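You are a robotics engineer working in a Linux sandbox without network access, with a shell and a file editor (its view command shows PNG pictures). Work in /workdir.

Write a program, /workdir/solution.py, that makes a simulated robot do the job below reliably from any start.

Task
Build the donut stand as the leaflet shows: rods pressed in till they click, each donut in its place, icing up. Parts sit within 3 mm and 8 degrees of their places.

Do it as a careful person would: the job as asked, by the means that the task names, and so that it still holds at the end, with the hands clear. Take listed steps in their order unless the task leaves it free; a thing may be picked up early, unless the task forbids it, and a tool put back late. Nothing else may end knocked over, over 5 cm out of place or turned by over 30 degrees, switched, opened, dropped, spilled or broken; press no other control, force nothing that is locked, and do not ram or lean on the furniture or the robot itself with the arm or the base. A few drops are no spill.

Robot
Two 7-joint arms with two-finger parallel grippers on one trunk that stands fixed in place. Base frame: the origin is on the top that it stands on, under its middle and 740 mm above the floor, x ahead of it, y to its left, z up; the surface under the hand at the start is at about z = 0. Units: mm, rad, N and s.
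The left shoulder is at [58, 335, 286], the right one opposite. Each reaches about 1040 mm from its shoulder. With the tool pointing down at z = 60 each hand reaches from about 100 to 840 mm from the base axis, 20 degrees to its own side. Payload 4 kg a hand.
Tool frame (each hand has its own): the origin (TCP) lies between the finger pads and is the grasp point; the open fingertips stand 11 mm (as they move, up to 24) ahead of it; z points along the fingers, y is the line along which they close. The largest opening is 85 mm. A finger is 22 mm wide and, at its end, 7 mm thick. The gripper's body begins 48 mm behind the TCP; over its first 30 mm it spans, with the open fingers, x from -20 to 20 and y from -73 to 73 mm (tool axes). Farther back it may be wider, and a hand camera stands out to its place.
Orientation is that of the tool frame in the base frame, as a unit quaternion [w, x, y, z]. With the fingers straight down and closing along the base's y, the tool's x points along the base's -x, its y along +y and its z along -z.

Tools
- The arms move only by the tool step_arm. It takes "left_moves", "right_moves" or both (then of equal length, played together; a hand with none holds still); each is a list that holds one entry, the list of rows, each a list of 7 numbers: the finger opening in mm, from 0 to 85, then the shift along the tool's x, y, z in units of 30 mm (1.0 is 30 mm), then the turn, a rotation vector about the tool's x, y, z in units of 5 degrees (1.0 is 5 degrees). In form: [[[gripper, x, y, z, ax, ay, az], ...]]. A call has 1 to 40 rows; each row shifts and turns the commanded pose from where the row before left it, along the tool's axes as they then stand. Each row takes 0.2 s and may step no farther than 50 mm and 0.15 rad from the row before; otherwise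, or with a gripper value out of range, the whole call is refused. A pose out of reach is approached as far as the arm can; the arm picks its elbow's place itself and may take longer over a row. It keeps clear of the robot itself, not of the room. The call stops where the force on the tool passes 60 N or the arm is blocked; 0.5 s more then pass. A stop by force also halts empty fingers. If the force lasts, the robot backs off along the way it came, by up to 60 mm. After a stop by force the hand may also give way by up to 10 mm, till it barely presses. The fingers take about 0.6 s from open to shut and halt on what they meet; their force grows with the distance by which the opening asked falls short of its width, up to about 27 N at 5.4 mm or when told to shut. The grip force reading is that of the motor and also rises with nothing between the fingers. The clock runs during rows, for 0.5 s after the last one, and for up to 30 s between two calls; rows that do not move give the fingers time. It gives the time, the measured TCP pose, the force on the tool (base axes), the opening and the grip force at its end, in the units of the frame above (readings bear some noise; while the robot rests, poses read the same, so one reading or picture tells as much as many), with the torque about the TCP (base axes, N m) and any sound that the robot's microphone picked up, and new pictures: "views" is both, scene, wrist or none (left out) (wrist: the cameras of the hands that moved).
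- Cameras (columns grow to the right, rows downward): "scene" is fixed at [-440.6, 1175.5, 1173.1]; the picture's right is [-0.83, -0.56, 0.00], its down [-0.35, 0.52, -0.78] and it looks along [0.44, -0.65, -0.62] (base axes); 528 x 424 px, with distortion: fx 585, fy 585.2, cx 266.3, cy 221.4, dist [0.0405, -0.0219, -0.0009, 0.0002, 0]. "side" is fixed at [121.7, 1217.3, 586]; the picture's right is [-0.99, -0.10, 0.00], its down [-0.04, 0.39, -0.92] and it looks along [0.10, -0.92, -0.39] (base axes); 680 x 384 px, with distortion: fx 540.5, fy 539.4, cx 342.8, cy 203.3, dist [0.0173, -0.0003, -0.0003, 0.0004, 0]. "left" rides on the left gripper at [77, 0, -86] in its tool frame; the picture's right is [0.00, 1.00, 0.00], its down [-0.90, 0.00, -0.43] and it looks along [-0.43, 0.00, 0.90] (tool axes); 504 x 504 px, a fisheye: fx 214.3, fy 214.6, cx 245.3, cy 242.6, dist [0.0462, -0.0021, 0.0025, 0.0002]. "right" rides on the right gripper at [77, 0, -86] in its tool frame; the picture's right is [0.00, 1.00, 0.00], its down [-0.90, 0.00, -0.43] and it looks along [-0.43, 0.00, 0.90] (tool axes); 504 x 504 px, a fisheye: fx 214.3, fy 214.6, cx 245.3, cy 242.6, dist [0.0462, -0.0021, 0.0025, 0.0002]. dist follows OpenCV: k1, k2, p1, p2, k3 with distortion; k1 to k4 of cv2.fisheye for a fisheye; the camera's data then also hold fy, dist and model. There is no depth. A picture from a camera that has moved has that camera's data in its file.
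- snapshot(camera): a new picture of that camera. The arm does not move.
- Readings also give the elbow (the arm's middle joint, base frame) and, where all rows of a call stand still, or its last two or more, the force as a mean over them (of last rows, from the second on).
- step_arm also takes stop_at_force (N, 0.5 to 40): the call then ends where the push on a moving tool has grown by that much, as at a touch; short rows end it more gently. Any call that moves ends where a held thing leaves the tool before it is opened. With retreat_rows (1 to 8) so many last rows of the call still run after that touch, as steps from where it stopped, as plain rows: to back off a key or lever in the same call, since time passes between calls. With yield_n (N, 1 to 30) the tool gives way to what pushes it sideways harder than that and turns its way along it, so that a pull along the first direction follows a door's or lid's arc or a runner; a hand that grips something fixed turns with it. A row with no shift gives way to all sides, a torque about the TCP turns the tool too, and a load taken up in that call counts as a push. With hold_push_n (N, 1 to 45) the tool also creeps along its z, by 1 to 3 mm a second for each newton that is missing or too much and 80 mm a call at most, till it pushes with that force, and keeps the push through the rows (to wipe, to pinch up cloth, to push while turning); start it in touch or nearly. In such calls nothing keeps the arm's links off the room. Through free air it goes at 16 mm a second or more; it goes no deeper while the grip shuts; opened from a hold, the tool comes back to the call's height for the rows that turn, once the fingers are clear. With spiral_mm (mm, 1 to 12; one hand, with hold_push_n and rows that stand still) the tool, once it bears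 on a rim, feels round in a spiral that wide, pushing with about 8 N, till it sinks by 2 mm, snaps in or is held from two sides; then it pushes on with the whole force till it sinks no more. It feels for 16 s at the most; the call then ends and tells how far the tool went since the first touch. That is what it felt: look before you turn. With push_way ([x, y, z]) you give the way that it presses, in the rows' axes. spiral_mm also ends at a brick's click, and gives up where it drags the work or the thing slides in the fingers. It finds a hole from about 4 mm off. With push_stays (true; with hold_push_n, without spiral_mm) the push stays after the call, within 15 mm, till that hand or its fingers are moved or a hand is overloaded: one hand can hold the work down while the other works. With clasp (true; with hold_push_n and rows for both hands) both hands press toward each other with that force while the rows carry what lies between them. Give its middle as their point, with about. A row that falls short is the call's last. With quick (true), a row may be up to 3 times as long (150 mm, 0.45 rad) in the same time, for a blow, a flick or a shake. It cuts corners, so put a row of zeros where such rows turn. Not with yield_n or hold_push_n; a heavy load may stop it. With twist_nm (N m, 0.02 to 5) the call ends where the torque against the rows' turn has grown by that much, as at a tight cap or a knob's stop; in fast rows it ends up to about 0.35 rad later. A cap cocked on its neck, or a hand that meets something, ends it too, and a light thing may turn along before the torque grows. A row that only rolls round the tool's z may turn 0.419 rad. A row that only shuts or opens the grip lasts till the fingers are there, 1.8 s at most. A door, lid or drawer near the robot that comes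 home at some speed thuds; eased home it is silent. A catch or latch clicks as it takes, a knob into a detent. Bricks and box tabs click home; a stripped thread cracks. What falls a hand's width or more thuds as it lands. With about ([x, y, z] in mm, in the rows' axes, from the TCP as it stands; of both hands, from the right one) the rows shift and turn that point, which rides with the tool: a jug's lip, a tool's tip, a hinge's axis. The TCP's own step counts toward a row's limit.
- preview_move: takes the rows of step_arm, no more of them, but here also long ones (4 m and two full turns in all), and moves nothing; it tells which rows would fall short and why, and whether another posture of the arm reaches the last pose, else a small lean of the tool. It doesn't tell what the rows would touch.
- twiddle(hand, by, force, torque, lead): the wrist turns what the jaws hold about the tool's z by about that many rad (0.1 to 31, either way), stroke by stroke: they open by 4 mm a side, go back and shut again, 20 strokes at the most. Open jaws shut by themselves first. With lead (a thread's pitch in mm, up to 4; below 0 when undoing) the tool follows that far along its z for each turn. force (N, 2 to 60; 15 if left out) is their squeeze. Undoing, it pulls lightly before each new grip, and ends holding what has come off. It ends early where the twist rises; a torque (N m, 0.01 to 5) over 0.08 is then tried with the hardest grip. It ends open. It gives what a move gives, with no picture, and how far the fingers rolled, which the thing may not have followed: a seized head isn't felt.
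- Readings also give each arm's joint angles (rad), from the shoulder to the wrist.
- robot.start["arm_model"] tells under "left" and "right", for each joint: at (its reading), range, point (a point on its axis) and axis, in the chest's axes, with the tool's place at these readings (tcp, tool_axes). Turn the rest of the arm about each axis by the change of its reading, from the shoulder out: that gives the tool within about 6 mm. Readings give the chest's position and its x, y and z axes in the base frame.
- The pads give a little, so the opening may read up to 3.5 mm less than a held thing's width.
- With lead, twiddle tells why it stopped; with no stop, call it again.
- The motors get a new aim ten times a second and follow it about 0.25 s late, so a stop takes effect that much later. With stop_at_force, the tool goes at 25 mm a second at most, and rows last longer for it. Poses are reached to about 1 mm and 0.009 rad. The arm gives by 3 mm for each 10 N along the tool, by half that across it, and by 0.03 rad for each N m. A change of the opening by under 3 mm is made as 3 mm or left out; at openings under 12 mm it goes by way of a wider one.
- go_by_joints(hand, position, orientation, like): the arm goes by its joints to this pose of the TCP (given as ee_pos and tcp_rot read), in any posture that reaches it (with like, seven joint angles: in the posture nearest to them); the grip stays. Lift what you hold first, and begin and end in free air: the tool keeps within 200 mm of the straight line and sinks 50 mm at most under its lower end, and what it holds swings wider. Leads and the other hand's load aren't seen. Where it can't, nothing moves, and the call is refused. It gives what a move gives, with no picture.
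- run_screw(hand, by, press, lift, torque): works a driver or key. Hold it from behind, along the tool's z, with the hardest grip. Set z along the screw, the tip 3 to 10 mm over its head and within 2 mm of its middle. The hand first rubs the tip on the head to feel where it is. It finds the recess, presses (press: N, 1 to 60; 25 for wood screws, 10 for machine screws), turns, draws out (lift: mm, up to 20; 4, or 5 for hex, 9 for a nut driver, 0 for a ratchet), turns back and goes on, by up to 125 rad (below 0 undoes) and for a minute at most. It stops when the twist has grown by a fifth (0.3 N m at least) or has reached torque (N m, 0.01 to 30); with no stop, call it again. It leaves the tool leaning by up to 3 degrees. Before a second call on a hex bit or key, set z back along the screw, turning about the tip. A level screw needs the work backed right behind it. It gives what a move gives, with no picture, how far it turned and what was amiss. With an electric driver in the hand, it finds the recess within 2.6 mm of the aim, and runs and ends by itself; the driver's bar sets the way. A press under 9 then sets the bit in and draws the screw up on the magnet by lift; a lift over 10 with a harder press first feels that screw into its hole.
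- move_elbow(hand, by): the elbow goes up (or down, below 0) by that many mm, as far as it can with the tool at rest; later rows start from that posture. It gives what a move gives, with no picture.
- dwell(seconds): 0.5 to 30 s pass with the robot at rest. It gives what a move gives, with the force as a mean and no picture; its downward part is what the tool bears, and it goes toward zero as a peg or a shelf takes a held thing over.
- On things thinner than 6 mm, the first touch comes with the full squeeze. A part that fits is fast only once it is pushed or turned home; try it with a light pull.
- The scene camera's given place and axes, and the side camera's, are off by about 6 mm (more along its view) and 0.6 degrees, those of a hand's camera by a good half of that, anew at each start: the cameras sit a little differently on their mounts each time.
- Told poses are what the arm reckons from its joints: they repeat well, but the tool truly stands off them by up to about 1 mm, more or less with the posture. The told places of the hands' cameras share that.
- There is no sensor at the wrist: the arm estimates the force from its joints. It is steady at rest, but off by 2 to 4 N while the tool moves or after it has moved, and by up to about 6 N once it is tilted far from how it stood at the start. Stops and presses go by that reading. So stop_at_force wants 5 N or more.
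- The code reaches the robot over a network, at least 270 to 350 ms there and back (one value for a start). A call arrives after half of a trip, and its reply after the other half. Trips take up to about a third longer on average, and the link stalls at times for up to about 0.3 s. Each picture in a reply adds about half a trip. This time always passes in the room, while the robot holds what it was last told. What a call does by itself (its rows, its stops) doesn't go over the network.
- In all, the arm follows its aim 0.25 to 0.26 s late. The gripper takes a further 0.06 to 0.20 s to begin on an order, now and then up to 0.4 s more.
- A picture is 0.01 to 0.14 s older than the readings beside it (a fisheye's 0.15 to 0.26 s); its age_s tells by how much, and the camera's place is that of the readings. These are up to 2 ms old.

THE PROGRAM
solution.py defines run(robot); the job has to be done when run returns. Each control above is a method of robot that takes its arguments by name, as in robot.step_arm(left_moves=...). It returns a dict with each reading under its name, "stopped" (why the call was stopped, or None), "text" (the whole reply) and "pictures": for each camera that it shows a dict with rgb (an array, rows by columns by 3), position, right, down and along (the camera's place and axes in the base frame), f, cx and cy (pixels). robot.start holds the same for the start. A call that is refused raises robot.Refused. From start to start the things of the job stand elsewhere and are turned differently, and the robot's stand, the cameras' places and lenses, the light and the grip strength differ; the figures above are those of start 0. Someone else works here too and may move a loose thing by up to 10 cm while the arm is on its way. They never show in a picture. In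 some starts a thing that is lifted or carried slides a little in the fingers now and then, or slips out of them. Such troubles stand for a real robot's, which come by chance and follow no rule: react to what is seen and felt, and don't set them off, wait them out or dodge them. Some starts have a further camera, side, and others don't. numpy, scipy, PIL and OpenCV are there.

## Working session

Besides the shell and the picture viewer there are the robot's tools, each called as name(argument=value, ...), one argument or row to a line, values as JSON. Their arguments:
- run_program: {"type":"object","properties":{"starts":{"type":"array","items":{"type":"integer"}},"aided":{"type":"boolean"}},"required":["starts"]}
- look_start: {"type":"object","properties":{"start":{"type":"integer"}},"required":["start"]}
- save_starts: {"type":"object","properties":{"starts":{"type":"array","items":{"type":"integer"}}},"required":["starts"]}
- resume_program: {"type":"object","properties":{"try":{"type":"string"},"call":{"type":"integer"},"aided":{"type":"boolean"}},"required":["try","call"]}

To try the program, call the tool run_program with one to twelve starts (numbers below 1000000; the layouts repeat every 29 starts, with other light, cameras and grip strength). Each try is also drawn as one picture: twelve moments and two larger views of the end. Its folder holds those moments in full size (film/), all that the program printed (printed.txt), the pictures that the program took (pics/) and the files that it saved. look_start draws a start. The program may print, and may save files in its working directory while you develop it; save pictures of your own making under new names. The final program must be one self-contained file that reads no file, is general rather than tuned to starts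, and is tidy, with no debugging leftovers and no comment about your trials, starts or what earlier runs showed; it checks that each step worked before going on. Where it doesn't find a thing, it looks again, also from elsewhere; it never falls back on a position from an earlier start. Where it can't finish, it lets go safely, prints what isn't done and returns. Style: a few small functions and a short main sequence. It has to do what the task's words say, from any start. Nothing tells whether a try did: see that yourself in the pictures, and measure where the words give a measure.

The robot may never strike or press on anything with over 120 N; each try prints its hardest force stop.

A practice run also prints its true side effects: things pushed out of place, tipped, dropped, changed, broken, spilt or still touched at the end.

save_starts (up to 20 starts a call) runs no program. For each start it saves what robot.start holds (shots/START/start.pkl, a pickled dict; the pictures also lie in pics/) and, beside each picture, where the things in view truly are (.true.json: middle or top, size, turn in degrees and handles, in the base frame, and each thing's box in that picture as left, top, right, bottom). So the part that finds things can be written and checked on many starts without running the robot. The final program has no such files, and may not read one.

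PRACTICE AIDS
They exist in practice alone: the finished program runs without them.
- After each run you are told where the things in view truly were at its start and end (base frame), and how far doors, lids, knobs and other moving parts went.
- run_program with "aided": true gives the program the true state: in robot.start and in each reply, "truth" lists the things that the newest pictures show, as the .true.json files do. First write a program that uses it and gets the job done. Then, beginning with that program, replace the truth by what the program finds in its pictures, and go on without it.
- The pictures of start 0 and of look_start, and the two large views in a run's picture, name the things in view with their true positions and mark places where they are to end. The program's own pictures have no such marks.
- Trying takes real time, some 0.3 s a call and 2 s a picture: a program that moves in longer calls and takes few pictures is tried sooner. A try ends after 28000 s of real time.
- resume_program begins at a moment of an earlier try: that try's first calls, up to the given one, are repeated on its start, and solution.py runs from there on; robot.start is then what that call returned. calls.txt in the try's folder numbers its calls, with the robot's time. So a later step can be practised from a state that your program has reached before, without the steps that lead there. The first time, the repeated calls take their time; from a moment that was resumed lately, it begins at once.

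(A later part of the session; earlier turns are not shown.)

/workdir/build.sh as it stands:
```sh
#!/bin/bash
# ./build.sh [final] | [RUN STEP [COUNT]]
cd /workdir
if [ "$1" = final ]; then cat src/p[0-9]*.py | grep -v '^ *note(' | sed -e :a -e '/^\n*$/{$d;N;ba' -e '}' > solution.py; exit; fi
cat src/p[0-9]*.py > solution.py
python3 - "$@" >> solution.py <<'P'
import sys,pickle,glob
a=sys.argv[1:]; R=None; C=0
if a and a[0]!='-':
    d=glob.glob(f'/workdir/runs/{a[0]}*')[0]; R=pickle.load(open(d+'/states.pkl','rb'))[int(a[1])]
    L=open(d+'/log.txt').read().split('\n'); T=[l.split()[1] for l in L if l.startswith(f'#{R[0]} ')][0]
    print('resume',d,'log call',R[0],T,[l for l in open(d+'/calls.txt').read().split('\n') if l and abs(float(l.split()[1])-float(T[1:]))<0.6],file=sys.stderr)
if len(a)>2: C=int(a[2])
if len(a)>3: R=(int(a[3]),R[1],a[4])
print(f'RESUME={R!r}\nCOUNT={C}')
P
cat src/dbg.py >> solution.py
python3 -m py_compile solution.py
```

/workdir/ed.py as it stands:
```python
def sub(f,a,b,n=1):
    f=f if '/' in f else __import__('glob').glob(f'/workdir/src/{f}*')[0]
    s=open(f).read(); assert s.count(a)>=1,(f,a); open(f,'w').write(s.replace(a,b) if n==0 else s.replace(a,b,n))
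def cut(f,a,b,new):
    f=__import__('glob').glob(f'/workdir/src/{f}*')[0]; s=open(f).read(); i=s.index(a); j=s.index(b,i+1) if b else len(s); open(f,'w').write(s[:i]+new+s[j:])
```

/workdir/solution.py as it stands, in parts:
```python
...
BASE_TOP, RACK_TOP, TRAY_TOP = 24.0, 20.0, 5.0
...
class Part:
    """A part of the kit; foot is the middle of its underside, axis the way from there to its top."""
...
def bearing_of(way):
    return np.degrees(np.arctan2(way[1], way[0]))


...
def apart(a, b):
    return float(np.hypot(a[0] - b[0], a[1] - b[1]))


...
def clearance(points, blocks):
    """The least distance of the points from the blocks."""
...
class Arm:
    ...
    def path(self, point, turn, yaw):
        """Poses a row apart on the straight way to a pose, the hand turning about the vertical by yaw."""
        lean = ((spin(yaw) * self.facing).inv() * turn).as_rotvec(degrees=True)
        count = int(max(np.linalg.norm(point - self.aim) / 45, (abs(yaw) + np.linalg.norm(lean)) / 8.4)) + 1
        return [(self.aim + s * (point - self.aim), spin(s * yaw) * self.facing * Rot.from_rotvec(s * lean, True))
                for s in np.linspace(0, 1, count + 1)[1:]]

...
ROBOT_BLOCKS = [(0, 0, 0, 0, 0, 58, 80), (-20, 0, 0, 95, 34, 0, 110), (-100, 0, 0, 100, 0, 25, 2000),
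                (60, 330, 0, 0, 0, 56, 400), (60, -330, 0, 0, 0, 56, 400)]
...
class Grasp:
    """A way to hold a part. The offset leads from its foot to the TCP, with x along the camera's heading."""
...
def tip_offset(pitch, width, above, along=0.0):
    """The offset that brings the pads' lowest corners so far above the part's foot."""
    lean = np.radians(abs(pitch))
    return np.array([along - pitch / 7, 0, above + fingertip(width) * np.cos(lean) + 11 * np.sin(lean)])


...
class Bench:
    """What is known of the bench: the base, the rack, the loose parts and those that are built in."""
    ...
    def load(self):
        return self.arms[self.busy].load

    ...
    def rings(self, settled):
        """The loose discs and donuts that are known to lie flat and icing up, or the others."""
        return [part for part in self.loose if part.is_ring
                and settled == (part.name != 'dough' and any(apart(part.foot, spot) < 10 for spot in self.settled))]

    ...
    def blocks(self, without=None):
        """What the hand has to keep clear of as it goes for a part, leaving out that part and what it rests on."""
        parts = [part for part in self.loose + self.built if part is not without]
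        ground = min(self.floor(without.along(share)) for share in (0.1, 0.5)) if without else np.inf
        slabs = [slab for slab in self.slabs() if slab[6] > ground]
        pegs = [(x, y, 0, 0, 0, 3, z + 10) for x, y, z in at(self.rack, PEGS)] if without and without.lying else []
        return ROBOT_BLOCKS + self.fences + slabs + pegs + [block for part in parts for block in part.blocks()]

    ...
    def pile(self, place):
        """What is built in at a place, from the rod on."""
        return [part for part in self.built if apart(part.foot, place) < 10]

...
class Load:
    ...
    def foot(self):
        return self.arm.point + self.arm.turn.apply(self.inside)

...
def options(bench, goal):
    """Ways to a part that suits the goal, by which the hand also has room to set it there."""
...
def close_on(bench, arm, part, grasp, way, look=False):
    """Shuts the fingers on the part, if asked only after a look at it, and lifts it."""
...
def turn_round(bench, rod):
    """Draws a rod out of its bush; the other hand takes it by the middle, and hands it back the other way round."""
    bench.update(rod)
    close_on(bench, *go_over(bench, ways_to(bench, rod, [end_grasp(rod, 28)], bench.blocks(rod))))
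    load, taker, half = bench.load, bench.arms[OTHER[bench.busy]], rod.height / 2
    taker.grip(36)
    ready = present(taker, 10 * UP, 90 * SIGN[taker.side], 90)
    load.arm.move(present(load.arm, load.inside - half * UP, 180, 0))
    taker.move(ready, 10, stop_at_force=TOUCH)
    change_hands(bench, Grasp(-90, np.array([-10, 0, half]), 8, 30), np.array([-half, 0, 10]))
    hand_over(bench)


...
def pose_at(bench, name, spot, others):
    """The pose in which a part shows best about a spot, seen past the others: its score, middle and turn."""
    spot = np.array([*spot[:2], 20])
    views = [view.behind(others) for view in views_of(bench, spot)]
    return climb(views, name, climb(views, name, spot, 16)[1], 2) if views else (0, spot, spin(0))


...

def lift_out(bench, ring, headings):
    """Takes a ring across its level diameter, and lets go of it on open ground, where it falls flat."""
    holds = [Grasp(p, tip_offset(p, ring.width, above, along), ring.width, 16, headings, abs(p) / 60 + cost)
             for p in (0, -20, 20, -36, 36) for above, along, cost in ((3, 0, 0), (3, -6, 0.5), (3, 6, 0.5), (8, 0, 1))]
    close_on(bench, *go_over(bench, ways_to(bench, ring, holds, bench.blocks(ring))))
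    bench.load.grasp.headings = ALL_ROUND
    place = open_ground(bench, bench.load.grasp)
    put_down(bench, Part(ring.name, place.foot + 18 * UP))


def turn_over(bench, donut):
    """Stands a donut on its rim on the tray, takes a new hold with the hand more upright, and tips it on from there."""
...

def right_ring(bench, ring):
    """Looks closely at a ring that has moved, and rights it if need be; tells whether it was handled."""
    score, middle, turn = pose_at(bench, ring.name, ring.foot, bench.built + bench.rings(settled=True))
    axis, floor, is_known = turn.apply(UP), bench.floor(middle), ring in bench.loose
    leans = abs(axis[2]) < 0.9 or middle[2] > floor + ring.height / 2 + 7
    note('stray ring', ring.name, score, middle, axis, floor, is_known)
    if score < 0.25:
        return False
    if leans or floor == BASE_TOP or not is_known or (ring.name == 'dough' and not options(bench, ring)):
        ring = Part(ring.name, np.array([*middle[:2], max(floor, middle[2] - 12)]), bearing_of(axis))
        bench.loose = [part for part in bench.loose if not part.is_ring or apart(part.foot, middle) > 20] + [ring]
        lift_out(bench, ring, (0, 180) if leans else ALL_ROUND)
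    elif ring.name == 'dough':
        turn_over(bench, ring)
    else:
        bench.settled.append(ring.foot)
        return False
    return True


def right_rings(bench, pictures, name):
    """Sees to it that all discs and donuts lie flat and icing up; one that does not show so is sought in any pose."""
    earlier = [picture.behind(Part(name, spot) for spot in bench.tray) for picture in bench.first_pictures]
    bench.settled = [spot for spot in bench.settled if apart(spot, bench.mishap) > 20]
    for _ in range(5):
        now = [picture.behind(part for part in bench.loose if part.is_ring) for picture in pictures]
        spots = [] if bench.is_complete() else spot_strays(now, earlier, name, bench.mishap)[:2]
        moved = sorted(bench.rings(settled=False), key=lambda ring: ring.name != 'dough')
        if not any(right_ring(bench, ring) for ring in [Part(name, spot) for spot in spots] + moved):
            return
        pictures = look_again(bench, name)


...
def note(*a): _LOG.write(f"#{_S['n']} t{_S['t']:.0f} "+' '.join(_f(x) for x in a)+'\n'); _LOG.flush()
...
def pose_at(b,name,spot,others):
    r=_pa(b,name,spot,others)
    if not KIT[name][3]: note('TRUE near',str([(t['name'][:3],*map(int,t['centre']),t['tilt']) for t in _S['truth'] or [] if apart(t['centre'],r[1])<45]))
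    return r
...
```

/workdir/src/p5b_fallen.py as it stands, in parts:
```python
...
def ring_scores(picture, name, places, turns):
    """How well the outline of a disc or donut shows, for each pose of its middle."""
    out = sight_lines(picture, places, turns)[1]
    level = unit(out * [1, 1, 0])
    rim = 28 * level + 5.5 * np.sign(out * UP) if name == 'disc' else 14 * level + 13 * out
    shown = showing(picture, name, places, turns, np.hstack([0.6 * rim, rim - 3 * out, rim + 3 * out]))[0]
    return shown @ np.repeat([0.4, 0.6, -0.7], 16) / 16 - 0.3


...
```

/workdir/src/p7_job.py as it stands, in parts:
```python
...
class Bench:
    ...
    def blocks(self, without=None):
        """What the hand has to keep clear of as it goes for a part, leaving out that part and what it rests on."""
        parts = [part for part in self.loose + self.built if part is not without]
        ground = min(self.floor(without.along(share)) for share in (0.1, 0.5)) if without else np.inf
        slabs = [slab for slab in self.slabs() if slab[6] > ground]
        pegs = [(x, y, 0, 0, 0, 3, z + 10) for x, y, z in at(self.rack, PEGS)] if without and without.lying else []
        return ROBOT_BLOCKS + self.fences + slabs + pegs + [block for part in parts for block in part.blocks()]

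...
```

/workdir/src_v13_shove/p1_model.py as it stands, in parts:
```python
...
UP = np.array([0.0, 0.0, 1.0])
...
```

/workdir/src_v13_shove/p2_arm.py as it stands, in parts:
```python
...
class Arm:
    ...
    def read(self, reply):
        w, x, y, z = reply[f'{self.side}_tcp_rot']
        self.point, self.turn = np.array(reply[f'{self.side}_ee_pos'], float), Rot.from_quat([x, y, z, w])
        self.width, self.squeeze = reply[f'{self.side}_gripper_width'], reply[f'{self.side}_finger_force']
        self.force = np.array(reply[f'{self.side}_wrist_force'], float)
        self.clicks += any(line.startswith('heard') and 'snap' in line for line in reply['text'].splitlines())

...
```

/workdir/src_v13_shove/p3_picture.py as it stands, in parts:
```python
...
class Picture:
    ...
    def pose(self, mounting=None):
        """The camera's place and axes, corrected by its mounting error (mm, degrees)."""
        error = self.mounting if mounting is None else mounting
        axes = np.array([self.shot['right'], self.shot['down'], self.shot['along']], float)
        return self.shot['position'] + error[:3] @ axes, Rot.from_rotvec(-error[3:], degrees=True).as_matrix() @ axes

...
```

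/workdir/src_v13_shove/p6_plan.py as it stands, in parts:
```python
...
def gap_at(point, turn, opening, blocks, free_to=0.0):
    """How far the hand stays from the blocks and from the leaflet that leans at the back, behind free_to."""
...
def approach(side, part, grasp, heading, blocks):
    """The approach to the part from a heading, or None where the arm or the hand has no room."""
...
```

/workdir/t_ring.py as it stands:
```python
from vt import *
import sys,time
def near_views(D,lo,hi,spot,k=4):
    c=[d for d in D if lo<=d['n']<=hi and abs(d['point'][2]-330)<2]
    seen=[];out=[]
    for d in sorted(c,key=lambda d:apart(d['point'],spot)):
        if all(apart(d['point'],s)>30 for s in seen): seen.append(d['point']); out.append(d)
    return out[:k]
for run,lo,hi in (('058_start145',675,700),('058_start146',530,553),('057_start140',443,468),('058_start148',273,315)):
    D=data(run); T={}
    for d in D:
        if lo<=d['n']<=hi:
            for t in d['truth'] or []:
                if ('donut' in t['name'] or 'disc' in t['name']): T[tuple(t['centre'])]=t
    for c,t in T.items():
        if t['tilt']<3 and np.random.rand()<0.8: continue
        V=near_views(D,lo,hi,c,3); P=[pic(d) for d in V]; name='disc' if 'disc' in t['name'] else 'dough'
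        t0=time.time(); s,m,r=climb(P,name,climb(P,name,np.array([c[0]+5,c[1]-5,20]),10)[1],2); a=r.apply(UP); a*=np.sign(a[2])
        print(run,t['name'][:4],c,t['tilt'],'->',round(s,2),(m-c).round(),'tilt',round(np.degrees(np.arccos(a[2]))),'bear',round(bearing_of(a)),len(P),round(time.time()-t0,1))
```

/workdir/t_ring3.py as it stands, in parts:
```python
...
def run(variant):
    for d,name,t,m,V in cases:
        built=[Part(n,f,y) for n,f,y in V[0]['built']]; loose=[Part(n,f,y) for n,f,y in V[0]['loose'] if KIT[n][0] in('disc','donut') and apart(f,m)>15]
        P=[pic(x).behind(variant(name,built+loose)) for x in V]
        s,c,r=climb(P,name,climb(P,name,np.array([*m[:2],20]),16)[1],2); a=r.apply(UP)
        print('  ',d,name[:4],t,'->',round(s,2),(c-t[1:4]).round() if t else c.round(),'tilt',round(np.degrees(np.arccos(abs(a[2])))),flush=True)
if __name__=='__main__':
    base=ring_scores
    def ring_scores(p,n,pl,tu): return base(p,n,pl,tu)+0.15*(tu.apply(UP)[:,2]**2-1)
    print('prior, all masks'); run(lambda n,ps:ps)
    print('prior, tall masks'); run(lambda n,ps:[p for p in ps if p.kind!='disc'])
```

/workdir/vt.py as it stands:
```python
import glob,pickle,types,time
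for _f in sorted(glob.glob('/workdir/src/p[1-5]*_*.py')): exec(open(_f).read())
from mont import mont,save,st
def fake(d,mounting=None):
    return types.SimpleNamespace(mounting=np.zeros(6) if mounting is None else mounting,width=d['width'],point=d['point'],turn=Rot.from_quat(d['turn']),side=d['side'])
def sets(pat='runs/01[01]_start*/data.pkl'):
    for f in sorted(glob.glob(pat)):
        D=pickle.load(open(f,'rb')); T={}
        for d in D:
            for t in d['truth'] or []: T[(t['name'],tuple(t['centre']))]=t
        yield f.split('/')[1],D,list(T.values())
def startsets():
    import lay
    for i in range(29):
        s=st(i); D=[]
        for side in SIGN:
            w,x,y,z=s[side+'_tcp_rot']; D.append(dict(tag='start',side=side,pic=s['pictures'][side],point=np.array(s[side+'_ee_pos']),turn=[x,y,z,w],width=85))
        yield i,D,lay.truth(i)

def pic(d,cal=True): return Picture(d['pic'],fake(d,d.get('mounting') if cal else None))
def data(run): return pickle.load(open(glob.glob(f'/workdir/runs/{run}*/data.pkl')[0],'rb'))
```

```bash
cd /workdir && python3 - <<'P'
from ed import *
sub('p5b','''    return shown @ np.repeat([0.4, 0.6, -0.7], 16) / 16 - 0.3
''','''    return shown @ np.repeat([0.4, 0.6, -0.7], 16) / 16 - 0.5 + 0.2 * abs(turns.apply(UP)[:, 2])
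''')
sub('p5b','''"""How well the outline of a disc or donut shows, for each pose of its middle."""''','''"""How well the outline of a disc or donut shows, for each pose of its middle; in doubt, it lies flat."""''')
s=open('t_ring3.py').read()
s=s[:s.index("if __name__")]+'''if __name__=='__main__':
    print('all masks'); run(lambda n,ps:ps)
    print('no other kind'); run(lambda n,ps:[p for p in ps if p.kind!='disc' or n=='disc'])
'''
open('t_ring3.py','w').write(s)
P
timeout 560 python3 t_ring3.py; python3 t_ring.py | grep -v " 0 ->"
```

```text
all masks
   059_start145 disc ('oak', 295, -51, 30, 0) -> 0.68 [ 0.  1. -1.] tilt 4
   059_start145 disc ('oak', 327, -195, 26, 0) -> 0.69 [-1.  2.  2.] tilt 4
   059_start145 disc ('oak', 349, 4, 22, 42) -> 0.66 [-0. -1. -2.] tilt 39
   059_start145 disc ('oak', 304, -20, 30, 0) -> 0.7 [-0. -0.  0.] tilt 6
   059_start145 vani ('van', 254, -13, 43, 20) -> 0.22 [0. 4. 4.] tilt 24
   059_start146 disc ('oak', 330, -253, 6, 180) -> 0.69 [-2. -0. -1.] tilt 7
   059_start146 disc ('oak', 294, -322, 6, 0) -> 0.68 [-2. -1.  2.] tilt 16
   059_start146 doug ('str', 162, 649, 13, 180) -> 0.55 [ 0. -0.  1.] tilt 1
   059_start148 disc ('oak', 256, -581, 37, 0) -> 0.32 [ 1. -8. -1.] tilt 73
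   059_start150 disc ('oak', 237, -590, 34, 18) -> 0.46 [-3. -1.  3.] tilt 26
   059_start150 disc ('oak', 304, -751, 26, 0) -> 0.7 [ 0. -1.  1.] tilt 4
   059_start150 disc ('oak', 303, -749, 26, 0) -> 0.7 [ 0. -1.  2.] tilt 3
   059_start150 disc ('oak', 197, -596, 33, 18) -> 0.67 [-1. -1.  2.] tilt 10
   059_start150 disc ('oak', 306, -760, 26, 0) -> 0.7 [-1. -1.  0.] tilt 0
   059_start150 stra ('str', 206, -24, 18, 0) -> 0.54 [-1. -1.  1.] tilt 12
   059_start150 stra ('str', 221, -320, 43, 20) -> 0.43 [-1. -3. -3.] tilt 52
   059_start150 doug ('cho', 193, -161, 18, 180) -> 0.62 [-0.  1. -1.] tilt 7
   059_start150 choc ('cho', 242, -156, 18, 0) -> 0.51 [-1.  0.  4.] tilt 5
no other kind
   059_start145 disc ('oak', 295, -51, 30, 0) -> 0.68 [ 0.  1. -1.] tilt 4
   059_start145 disc ('oak', 327, -195, 26, 0) -> 0.69 [-1.  2.  2.] tilt 4
   059_start145 disc ('oak', 349, 4, 22, 42) -> 0.66 [-0. -1. -2.] tilt 39
   059_start145 disc ('oak', 304, -20, 30, 0) -> 0.7 [-0. -0.  0.] tilt 6
   059_start145 vani ('van', 254, -13, 43, 20) -> 0.33 [0. 4. 6.] tilt 24
   059_start146 disc ('oak', 330, -253, 6, 180) -> 0.69 [-2. -0. -1.] tilt 7
   059_start146 disc ('oak', 294, -322, 6, 0) -> 0.68 [-2. -1.  2.] tilt 16
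   059_start146 doug ('str', 162, 649, 13, 180) -> 0.55 [ 0. -0.  1.] tilt 1
   059_start148 disc ('oak', 256, -581, 37, 0) -> 0.32 [ 1. -8. -1.] tilt 73
   059_start150 disc ('oak', 237, -590, 34, 18) -> 0.46 [-3. -1.  3.] tilt 26
   059_start150 disc ('oak', 304, -751, 26, 0) -> 0.7 [ 0. -1.  1.] tilt 4
   059_start150 disc ('oak', 303, -749, 26, 0) -> 0.7 [ 0. -1.  2.] tilt 3
   059_start150 disc ('oak', 197, -596, 33, 18) -> 0.67 [-1. -1.  2.] tilt 10
   059_start150 disc ('oak', 306, -760, 26, 0) -> 0.7 [-1. -1.  0.] tilt 0
   059_start150 stra ('str', 206, -24, 18, 0) -> 0.54 [-1. -1.  1.] tilt 12
   059_start150 stra ('str', 221, -320, 43, 20) -> 0.51 [-1. -1. -2.] tilt 15
   059_start150 doug ('cho', 193, -161, 18, 180) -> 0.62 [-0.  1. -1.] tilt 7
   059_start150 choc ('cho', 242, -156, 18, 0) -> 0.51 [-1.  0.  4.] tilt 5
058_start145 stra (273.0, 200.0, 30.0) 138 -> 0.36 [ 5. 37. -7.] tilt 39 bear -59 3 3.7
058_start145 stra (455.0, 89.0, 24.0) 125 -> 0.35 [-4. -2. -1.] tilt 58 bear 164 3 3.7
058_start145 vani (191.0, 55.0, 24.0) 47 -> 0.35 [-3.  2. -1.] tilt 48 bear 158 3 3.7
058_start145 choc (279.0, 239.0, 30.0) 58 -> 0.44 [-0. -0. -1.] tilt 39 bear 95 3 3.7
058_start146 oak  (351.0, -119.0, 30.0) 180 -> 0.62 [-0. -1. -4.] tilt 12 bear -65 3 1.7
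058_start146 stra (223.0, -87.0, 23.0) 46 -> 0.45 [-3. -1. -3.] tilt 58 bear 120 3 3.8
058_start146 choc (210.0, 147.0, 18.0) 180 -> 0.62 [-1.  0. -0.] tilt 6 bear 96 3 3.7
058_start146 stra (198.0, 51.0, 18.0) 180 -> 0.53 [-2. -2. -0.] tilt 4 bear -87 3 3.7
057_start140 vani (327.0, 346.0, 29.0) 128 -> 0.39 [3. 3. 0.] tilt 49 bear 57 3 3.6
058_start148 oak  (293.0, -353.0, 40.0) 10 -> 0.5 [-1. -0. -2.] tilt 12 bear -128 3 1.5
```

```bash
cd /workdir && cat > /tmp/e7.py <<'P'
import sys; sys.path.insert(0,'/workdir')
from ed import *
cut('p9','def lift_out','    close_on(bench, *go_over','''def lift_out(bench, ring, lean):
    """Takes a ring that leans along its x, best across that, and lets go of it on open ground, where it falls flat."""
    holds = [Grasp(p, tip_offset(p, ring.width, above, along), ring.width, 16, (askew, askew + 180),
                   abs(p) / 60 + cost + 5 * lean ** 2 * np.sin(np.radians(askew)) + np.random.uniform(0, 0.3))
             for p in (0, -20, 20, -36, 36) for askew in range(0, 180, 20)
             for above, along, cost in ((3, 0, 0), (3, -6, 0.5), (3, 6, 0.5), (8, 0, 1))]
''')
cut('p9','def right_ring(','def right_rings','''def right_ring(bench, ring):
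    """Looks closely at a ring that has moved, and rights it if need be; tells whether it was handled."""
    others = [part for part in bench.built + bench.rings(settled=True) if part.kind != 'disc' or ring.kind == 'disc']
    score, middle, turn = pose_at(bench, ring.name, ring.foot, others)
    axis, floor = turn.apply(UP), bench.floor(middle)
    is_flat = abs(axis[2]) > 0.92 and middle[2] < floor + ring.height / 2 + 7
    is_plain = is_flat and floor != BASE_TOP and ring in bench.loose and apart(ring.foot, middle) < 12
    note('stray ring', ring.name, score, middle, axis, floor, is_flat, is_plain)
    if score < 0.2 or bench.pile(middle):
        return False
    if is_plain and ring.name != 'dough':
        bench.settled.append(ring.foot)
        return False
    if is_plain and floor == TRAY_TOP and options(bench, ring):
        turn_over(bench, ring)
    else:
        ring = Part(ring.name, np.array([*middle[:2], max(floor, middle[2] - 12)]), bearing_of(axis))
        bench.loose = [part for part in bench.loose if not part.is_ring or apart(part.foot, middle) > 20] + [ring]
        lift_out(bench, ring, np.hypot(*axis[:2]))
    return True


''')
sub('p7',"        return ROBOT_BLOCKS + self.fences + slabs + pegs +","        fences = [fence for fence in self.fences if not without or clearance(without.foot[None], [fence]) > 30]\n        return ROBOT_BLOCKS + fences + slabs + pegs +")
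P
python3 /tmp/e7.py && ./build.sh final && python3 lint.py && cat > t_lift.py <<'P'
import pickle,sys,time,numpy as np,importlib.util
spec=importlib.util.spec_from_file_location('N','/workdir/solution.py'); N=importlib.util.module_from_spec(spec); sys.modules['N']=N; spec.loader.exec_module(N)
class Stop(Exception): pass
def go_over(b,ch):
    print('   choices',len(ch),[(round(c,1),s,g.pitch,w.heading,g.offset.round().tolist()) for c,s,p,g,w in sorted(ch,key=lambda c:c[0])[:3]]); raise Stop
N.go_over=go_over
def bench(run,n=None):
    D=pickle.load(open(f'runs/{run}/data.pkl','rb')); d=D[-1] if n is None else [x for x in D if x['n']<=n][-1]; st=list(pickle.load(open(f'runs/{run}/states.pkl','rb')).values())[-1][1]
    b=N.Bench.__new__(N.Bench); b.base,b.rack,b.busy=d['base'],d['rack'],'left'; b.fences=st['fences']; b.tray=[np.array(t) for t in st['tray']]
    b.loose,b.built=([N.Part(n,f,y) for n,f,y in d[k]] for k in('loose','built')); return b
if __name__=='__main__':
  for run,name,m,bear,lean in (('059_start145','vanilla',(254,-9,49),90,.4),('059_start145','vanilla',(254,-13,43),90,.34),('059_start146','dough',(162,649,14),0,0),('059_start148','disc',(257,-589,36),83,.95),('059_start148','disc',(256,-581,37),83,0),('059_start150','strawberry',(220,-321,41),90,.26),('058_start145','dough',(451,87,23),164,.85),('058_start145','vanilla',(188,57,23),158,.74),('058_start145','dough',(271,203,31),100,.7),('058_start146','strawberry',(220,-88,21),120,.85),('058_start148','disc',(261,-362,30),0,0)):
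    b=bench(run); m=np.array(m,float); ring=N.Part(name,np.array([*m[:2],max(b.floor(m),m[2]-12)]),bear)
    b.loose=[p for p in b.loose if not p.is_ring or N.apart(p.foot,m)>20]+[ring]; print(run,name,m); t=time.time()
    try: N.lift_out(b,ring,lean)
    except Stop: print('   ',round(time.time()-t,1),'s')
P
python3 t_lift.py
```

```text
BIG resting_place 25
unused top []
undefined set()
1828 lines
059_start145 vanilla [254.  -9.  49.]
   choices 42 [(np.float64(1.4), 'left', 0, 160, [0.0, 0.0, 23.0]), (np.float64(1.6), 'left', 0, 180, [6.0, 0.0, 23.0]), (np.float64(1.7), 'left', 0, 160, [6.0, 0.0, 23.0])]
    2.2 s
059_start145 vanilla [254. -13.  43.]
   choices 24 [(np.float64(1.4), 'left', 0, 0, [-6.0, 0.0, 23.0]), (np.float64(1.4), 'left', 0, 180, [6.0, 0.0, 23.0]), (np.float64(1.5), 'left', 0, 0, [0.0, 0.0, 23.0])]
    1.4 s
059_start146 dough [162. 649.  14.]
   choices 294 [(np.float64(0.6), 'left', 0, 100, [0.0, 0.0, 23.0]), (np.float64(0.6), 'left', 0, 280, [0.0, 0.0, 23.0]), (np.float64(0.6), 'left', 0, 180, [0.0, 0.0, 23.0])]
    0.6 s
059_start148 disc [ 257. -589.   36.]
   choices 48 [(np.float64(4.6), 'right', 36, 160, [-11.0, 0.0, 25.0]), (np.float64(4.9), 'right', 36, 160, [-5.0, 0.0, 25.0]), (np.float64(5.9), 'right', 36, 160, [-5.0, 0.0, 30.0])]
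    0.9 s
059_start148 disc [ 256. -581.   37.]
   choices 44 [(np.float64(2.9), 'right', 0, 120, [0.0, 0.0, 28.0]), (np.float64(2.9), 'right', 0, 300, [0.0, 0.0, 28.0]), (np.float64(3.0), 'right', 0, 100, [0.0, 0.0, 28.0])]
    0.9 s
059_start150 strawberry [ 220. -321.   41.]
   choices 0 []
    1.1 s
058_start145 dough [451.  87.  23.]
   choices 162 [(np.float64(0.9), 'left', 0, 180, [0.0, 0.0, 23.0]), (np.float64(1.3), 'left', 0, 180, [-6.0, 0.0, 23.0]), (np.float64(1.3), 'right', 0, 180, [0.0, 0.0, 23.0])]
    1.2 s
058_start145 vanilla [188.  57.  23.]
   choices 70 [(np.float64(1.3), 'left', 0, 180, [0.0, 0.0, 23.0]), (np.float64(1.4), 'left', 0, 180, [-6.0, 0.0, 23.0]), (np.float64(1.6), 'right', 0, 180, [0.0, 0.0, 23.0])]
    1.4 s
058_start145 dough [271. 203.  31.]
   choices 217 [(np.float64(1.2), 'left', 20, 0, [-3.0, 0.0, 26.0]), (np.float64(1.2), 'right', 0, 180, [0.0, 0.0, 23.0]), (np.float64(1.2), 'right', 0, 0, [0.0, 0.0, 23.0])]
    1.2 s
058_start146 strawberry [220. -88.  21.]
   choices 0 []
    1.6 s
058_start148 disc [ 261. -362.   30.]
   choices 0 []
    0.9 s
```

```bash
cd /workdir && cat > /tmp/t.py <<'P'
import sys; sys.path.insert(0,'/workdir')
from t_lift import *
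for run,n,name,m,bear in (('059_start150',568,'strawberry',(220,-321,41),90),('058_start148',200,'disc',(262,-362,30),0)):
    b=bench(run,n); m=np.array(m,float); ring=N.Part(name,np.array([*m[:2],max(b.floor(m),m[2]-12)]),bear)
    b.loose=[p for p in b.loose if not p.is_ring or N.apart(p.foot,m)>20]+[ring]; bl=b.blocks(ring)
    print([(p.name,p.foot.round().tolist()) for p in b.built])
    for p in (0,-10,10,-20,20,-28,28,-36,36,-45,45):
        row=[]
        for h in range(0,360,20):
            g=N.Grasp(p,N.tip_offset(p,ring.width,3),ring.width,16); low,turn=g.pose(ring,h)
            gap=N.gap_at(low,turn,g.opening,bl); ok=any(N.approach(s,ring,g,h,bl) for s in N.SIGN)
            row.append(f'{gap:3.0f}'+('*' if ok else ' '))
        print(f'{p:4d}',' '.join(row))
P
python3 /tmp/t.py
```

```text
[('medium rod', [217.0, -469.0, 8.0]), ('long rod', [220.0, -374.0, 8.0]), ('short rod', [223.0, -279.0, 8.0]), ('disc', [217.0, -469.0, 24.0]), ('disc', [220.0, -374.0, 24.0]), ('disc', [223.0, -279.0, 24.0])]
   0  -0    4    1   -4   -4   -3   -1    1   -2    0   -1    1   -4   -4   -3   -1    1    4 
 -10  -0    0   -4   -3   -3   -4   -2   -2   -2   -1   -2   -3   -2   -4   -2   -3    0   -0 
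  10  -0   -2   -3   -2   -4   -2   -3    0    5    7    3   -4   -9  -14  -13  -16   -2   -2 
 -20  -3   -3   -3  -13  -45  -50  -25   -2   -2   -1   -2   -2   -2   -4   -3   -3   -3   -2 
  20  -1   -2   -2   -2   -4   -3   -3   -3   -2   -3   -3   -3  -13  -45  -50  -29   -2   -2 
 -28  -2   -3   -3  -16  -54  -51  -32   -3   -3   -1   -3   -3   -2   -3   -3   -4   -2   -1 
  28  -1   -3   -3   -2   -3   -3   -4   -2   -1   -2   -3   -3  -16  -54  -53  -32   -3   -3 
 -36  -2   -4   -3  -16  -53  -52  -32   -3   -3   -1   -3   -3   -2   -3   -3   -3   -3   -1 
  36  -3   -3   -3   -2   -3   -3   -3   -3   -1   -2   -4   -3  -16  -55  -54  -32   -3   -3 
 -45  -2   -2   -4  -16  -54  -52  -32   -3   -3   -2   -3   -4   -2   -2   -2   -3   -2   -2 
  45  -3   -3   -4   -2   -2   -2   -3   -2   -2   -2   -2   -4  -16  -54  -54  -32   -3   -3 
[('medium rod', [289.0, -258.0, 8.0]), ('long rod', [294.0, -353.0, 8.0]), ('short rod', [298.0, -448.0, 8.0])]
   0  -3   -3   -2   -2   -3   -1   -2   -4   -1   -3   -3   -1   -2   -3   -1   -2   -4   -1 
 -10  -3   -3   -2   -3   -3   -4   -3   -1    6   -2   -2   -0    3   -3   -3   -3   -3   -2 
  10  -2   -3   -0   -3   -3   -3   -3   -3   -2   -3   -3   -2   -3   -3   -4   -3   -1   -1 
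 -20  -3   -3   -2   -4   -3   -3   -0    6   -4   -6   -3   -3    5    2   -2   -3   -4   -3 
  20  -6    7    4   -2    2   -2   -3   -4   -3   -3   -3   -2   -4   -3   -3   -0    1   -4 
 -28  -3   -3   -2   -4   -4   -2   -0    4  -39  -42   -1   -1    5    2*  -3   -3   -4   -3 
  28 -42   -1   18    7    2*  -1   -3   -4   -3   -3   -3   -2   -4   -4   -2   -0    4  -39 
 -36  -3   -3   -2   -3   -2   -1   -0    1  -54  -54   -5    8    5    2*  -3   -2   -4   -3 
  36 -54   -5   19    5    2*  -1   -1   -4   -3   -4   -3   -2   -3   -3   -1   -0    1  -54 
 -45  -3   -2   -1   -1   -3   -1   -0    1  -54  -55   -5   19    5    3*  -2   -2   -4   -2 
  45 -55   -5   19    5*   3*  -2   -2   -4   -2   -3   -3   -1   -3   -2   -1   -0    1  -54 
```

```bash
cd /workdir && ls && wc -l src/*.py solution.py solution_056.py && cat t_lift.py && cat /tmp/t.py
```

```text
__pycache__
build.sh
cal.py
crop.py
d0r.npy
d1.py
d10.py
d11.py
d12.py
d13.py
d14.py
d15.py
d16.py
d17.py
d18.py
d19.py
d2.py
d20.py
d21.py
d21b.py
d22.py
d23.py
d24.py
d25.py
d26.py
d27.py
d28.py
d3.py
d4.py
d5.py
d6.py
d7.py
d8.py
d9.py
dg.py
dg2.py
dg3.py
dry.py
ed.py
ev56.py
ex.py
ex2.py
exp1.py
exp_drop.py
exp_flip.py
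exp_force.py
exp_force_old.py
exp_hand.py
fk.py
fl.py
fl.sh
force.sh
fr.py
fy.py
fy2.py
geo.py
gridv.py
lay.py
lg.sh
lint.py
mont.py
mv.py
mv2.py
near.py
off.py
pics
plan_test.py
proto.py
proto2.py
pt2.py
pt3.py
reg_seen.py
reg_stock.py
rk.py
rods.py
rp.py
runs
seg.sh
shots
sign_test.py
sign_test2.py
slide.py
slips.py
slips2.py
solution.py
solution_056.py
src
src_v1
src_v10
src_v10pre
src_v11
src_v12
src_v13_shove
src_v2
src_v3
src_v4
src_v5
src_v6
src_v7
src_v8
src_v9
src_v9pre
start0
t1.py
t10.py
t11.py
t12.py
t13.py
t14.py
t15.py
t16.py
t17.py
t18.py
t19.py
t2.py
t20.py
t21.py
t22.py
t3.py
t4.py
t5.py
t6.py
t7.py
t8.py
t9.py
t_lift.py
t_ring.py
t_ring2.py
t_ring3.py
tr.py
v
vt.py
    67 src/dbg.py
   133 src/p1_model.py
   240 src/p2_arm.py
    56 src/p3_picture.py
   100 src/p4_find.py
   141 src/p5_edges.py
   122 src/p5b_fallen.py
   156 src/p6_plan.py
   197 src/p7_job.py
   370 src/p8_hand.py
   338 src/p9_main.py
  1827 solution.py
  1742 solution_056.py
  5489 total
import pickle,sys,time,numpy as np,importlib.util
spec=importlib.util.spec_from_file_location('N','/workdir/solution.py'); N=importlib.util.module_from_spec(spec); sys.modules['N']=N; spec.loader.exec_module(N)
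class Stop(Exception): pass
def go_over(b,ch):
    print('   choices',len(ch),[(round(c,1),s,g.pitch,w.heading,g.offset.round().tolist()) for c,s,p,g,w in sorted(ch,key=lambda c:c[0])[:3]]); raise Stop
N.go_over=go_over
def bench(run,n=None):
    D=pickle.load(open(f'runs/{run}/data.pkl','rb')); d=D[-1] if n is None else [x for x in D if x['n']<=n][-1]; st=list(pickle.load(open(f'runs/{run}/states.pkl','rb')).values())[-1][1]
    b=N.Bench.__new__(N.Bench); b.base,b.rack,b.busy=d['base'],d['rack'],'left'; b.fences=st['fences']; b.tray=[np.array(t) for t in st['tray']]
    b.loose,b.built=([N.Part(n,f,y) for n,f,y in d[k]] for k in('loose','built')); return b
if __name__=='__main__':
  for run,name,m,bear,lean in (('059_start145','vanilla',(254,-9,49),90,.4),('059_start145','vanilla',(254,-13,43),90,.34),('059_start146','dough',(162,649,14),0,0),('059_start148','disc',(257,-589,36),83,.95),('059_start148','disc',(256,-581,37),83,0),('059_start150','strawberry',(220,-321,41),90,.26),('058_start145','dough',(451,87,23),164,.85),('058_start145','vanilla',(188,57,23),158,.74),('058_start145','dough',(271,203,31),100,.7),('058_start146','strawberry',(220,-88,21),120,.85),('058_start148','disc',(261,-362,30),0,0)):
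    b=bench(run); m=np.array(m,float); ring=N.Part(name,np.array([*m[:2],max(b.floor(m),m[2]-12)]),bear)
    b.loose=[p for p in b.loose if not p.is_ring or N.apart(p.foot,m)>20]+[ring]; print(run,name,m); t=time.time()
    try: N.lift_out(b,ring,lean)
    except Stop: print('   ',round(time.time()-t,1),'s')
import sys; sys.path.insert(0,'/workdir')
from t_lift import *
for run,n,name,m,bear in (('059_start150',568,'strawberry',(220,-321,41),90),('058_start148',200,'disc',(262,-362,30),0)):
    b=bench(run,n); m=np.array(m,float); ring=N.Part(name,np.array([*m[:2],max(b.floor(m),m[2]-12)]),bear)
    b.loose=[p for p in b.loose if not p.is_ring or N.apart(p.foot,m)>20]+[ring]; bl=b.blocks(ring)
    print([(p.name,p.foot.round().tolist()) for p in b.built])
    for p in (0,-10,10,-20,20,-28,28,-36,36,-45,45):
        row=[]
        for h in range(0,360,20):
            g=N.Grasp(p,N.tip_offset(p,ring.width,3),ring.width,16); low,turn=g.pose(ring,h)
            gap=N.gap_at(low,turn,g.opening,bl); ok=any(N.approach(s,ring,g,h,bl) for s in N.SIGN)
            row.append(f'{gap:3.0f}'+('*' if ok else ' '))
        print(f'{p:4d}',' '.join(row))
```

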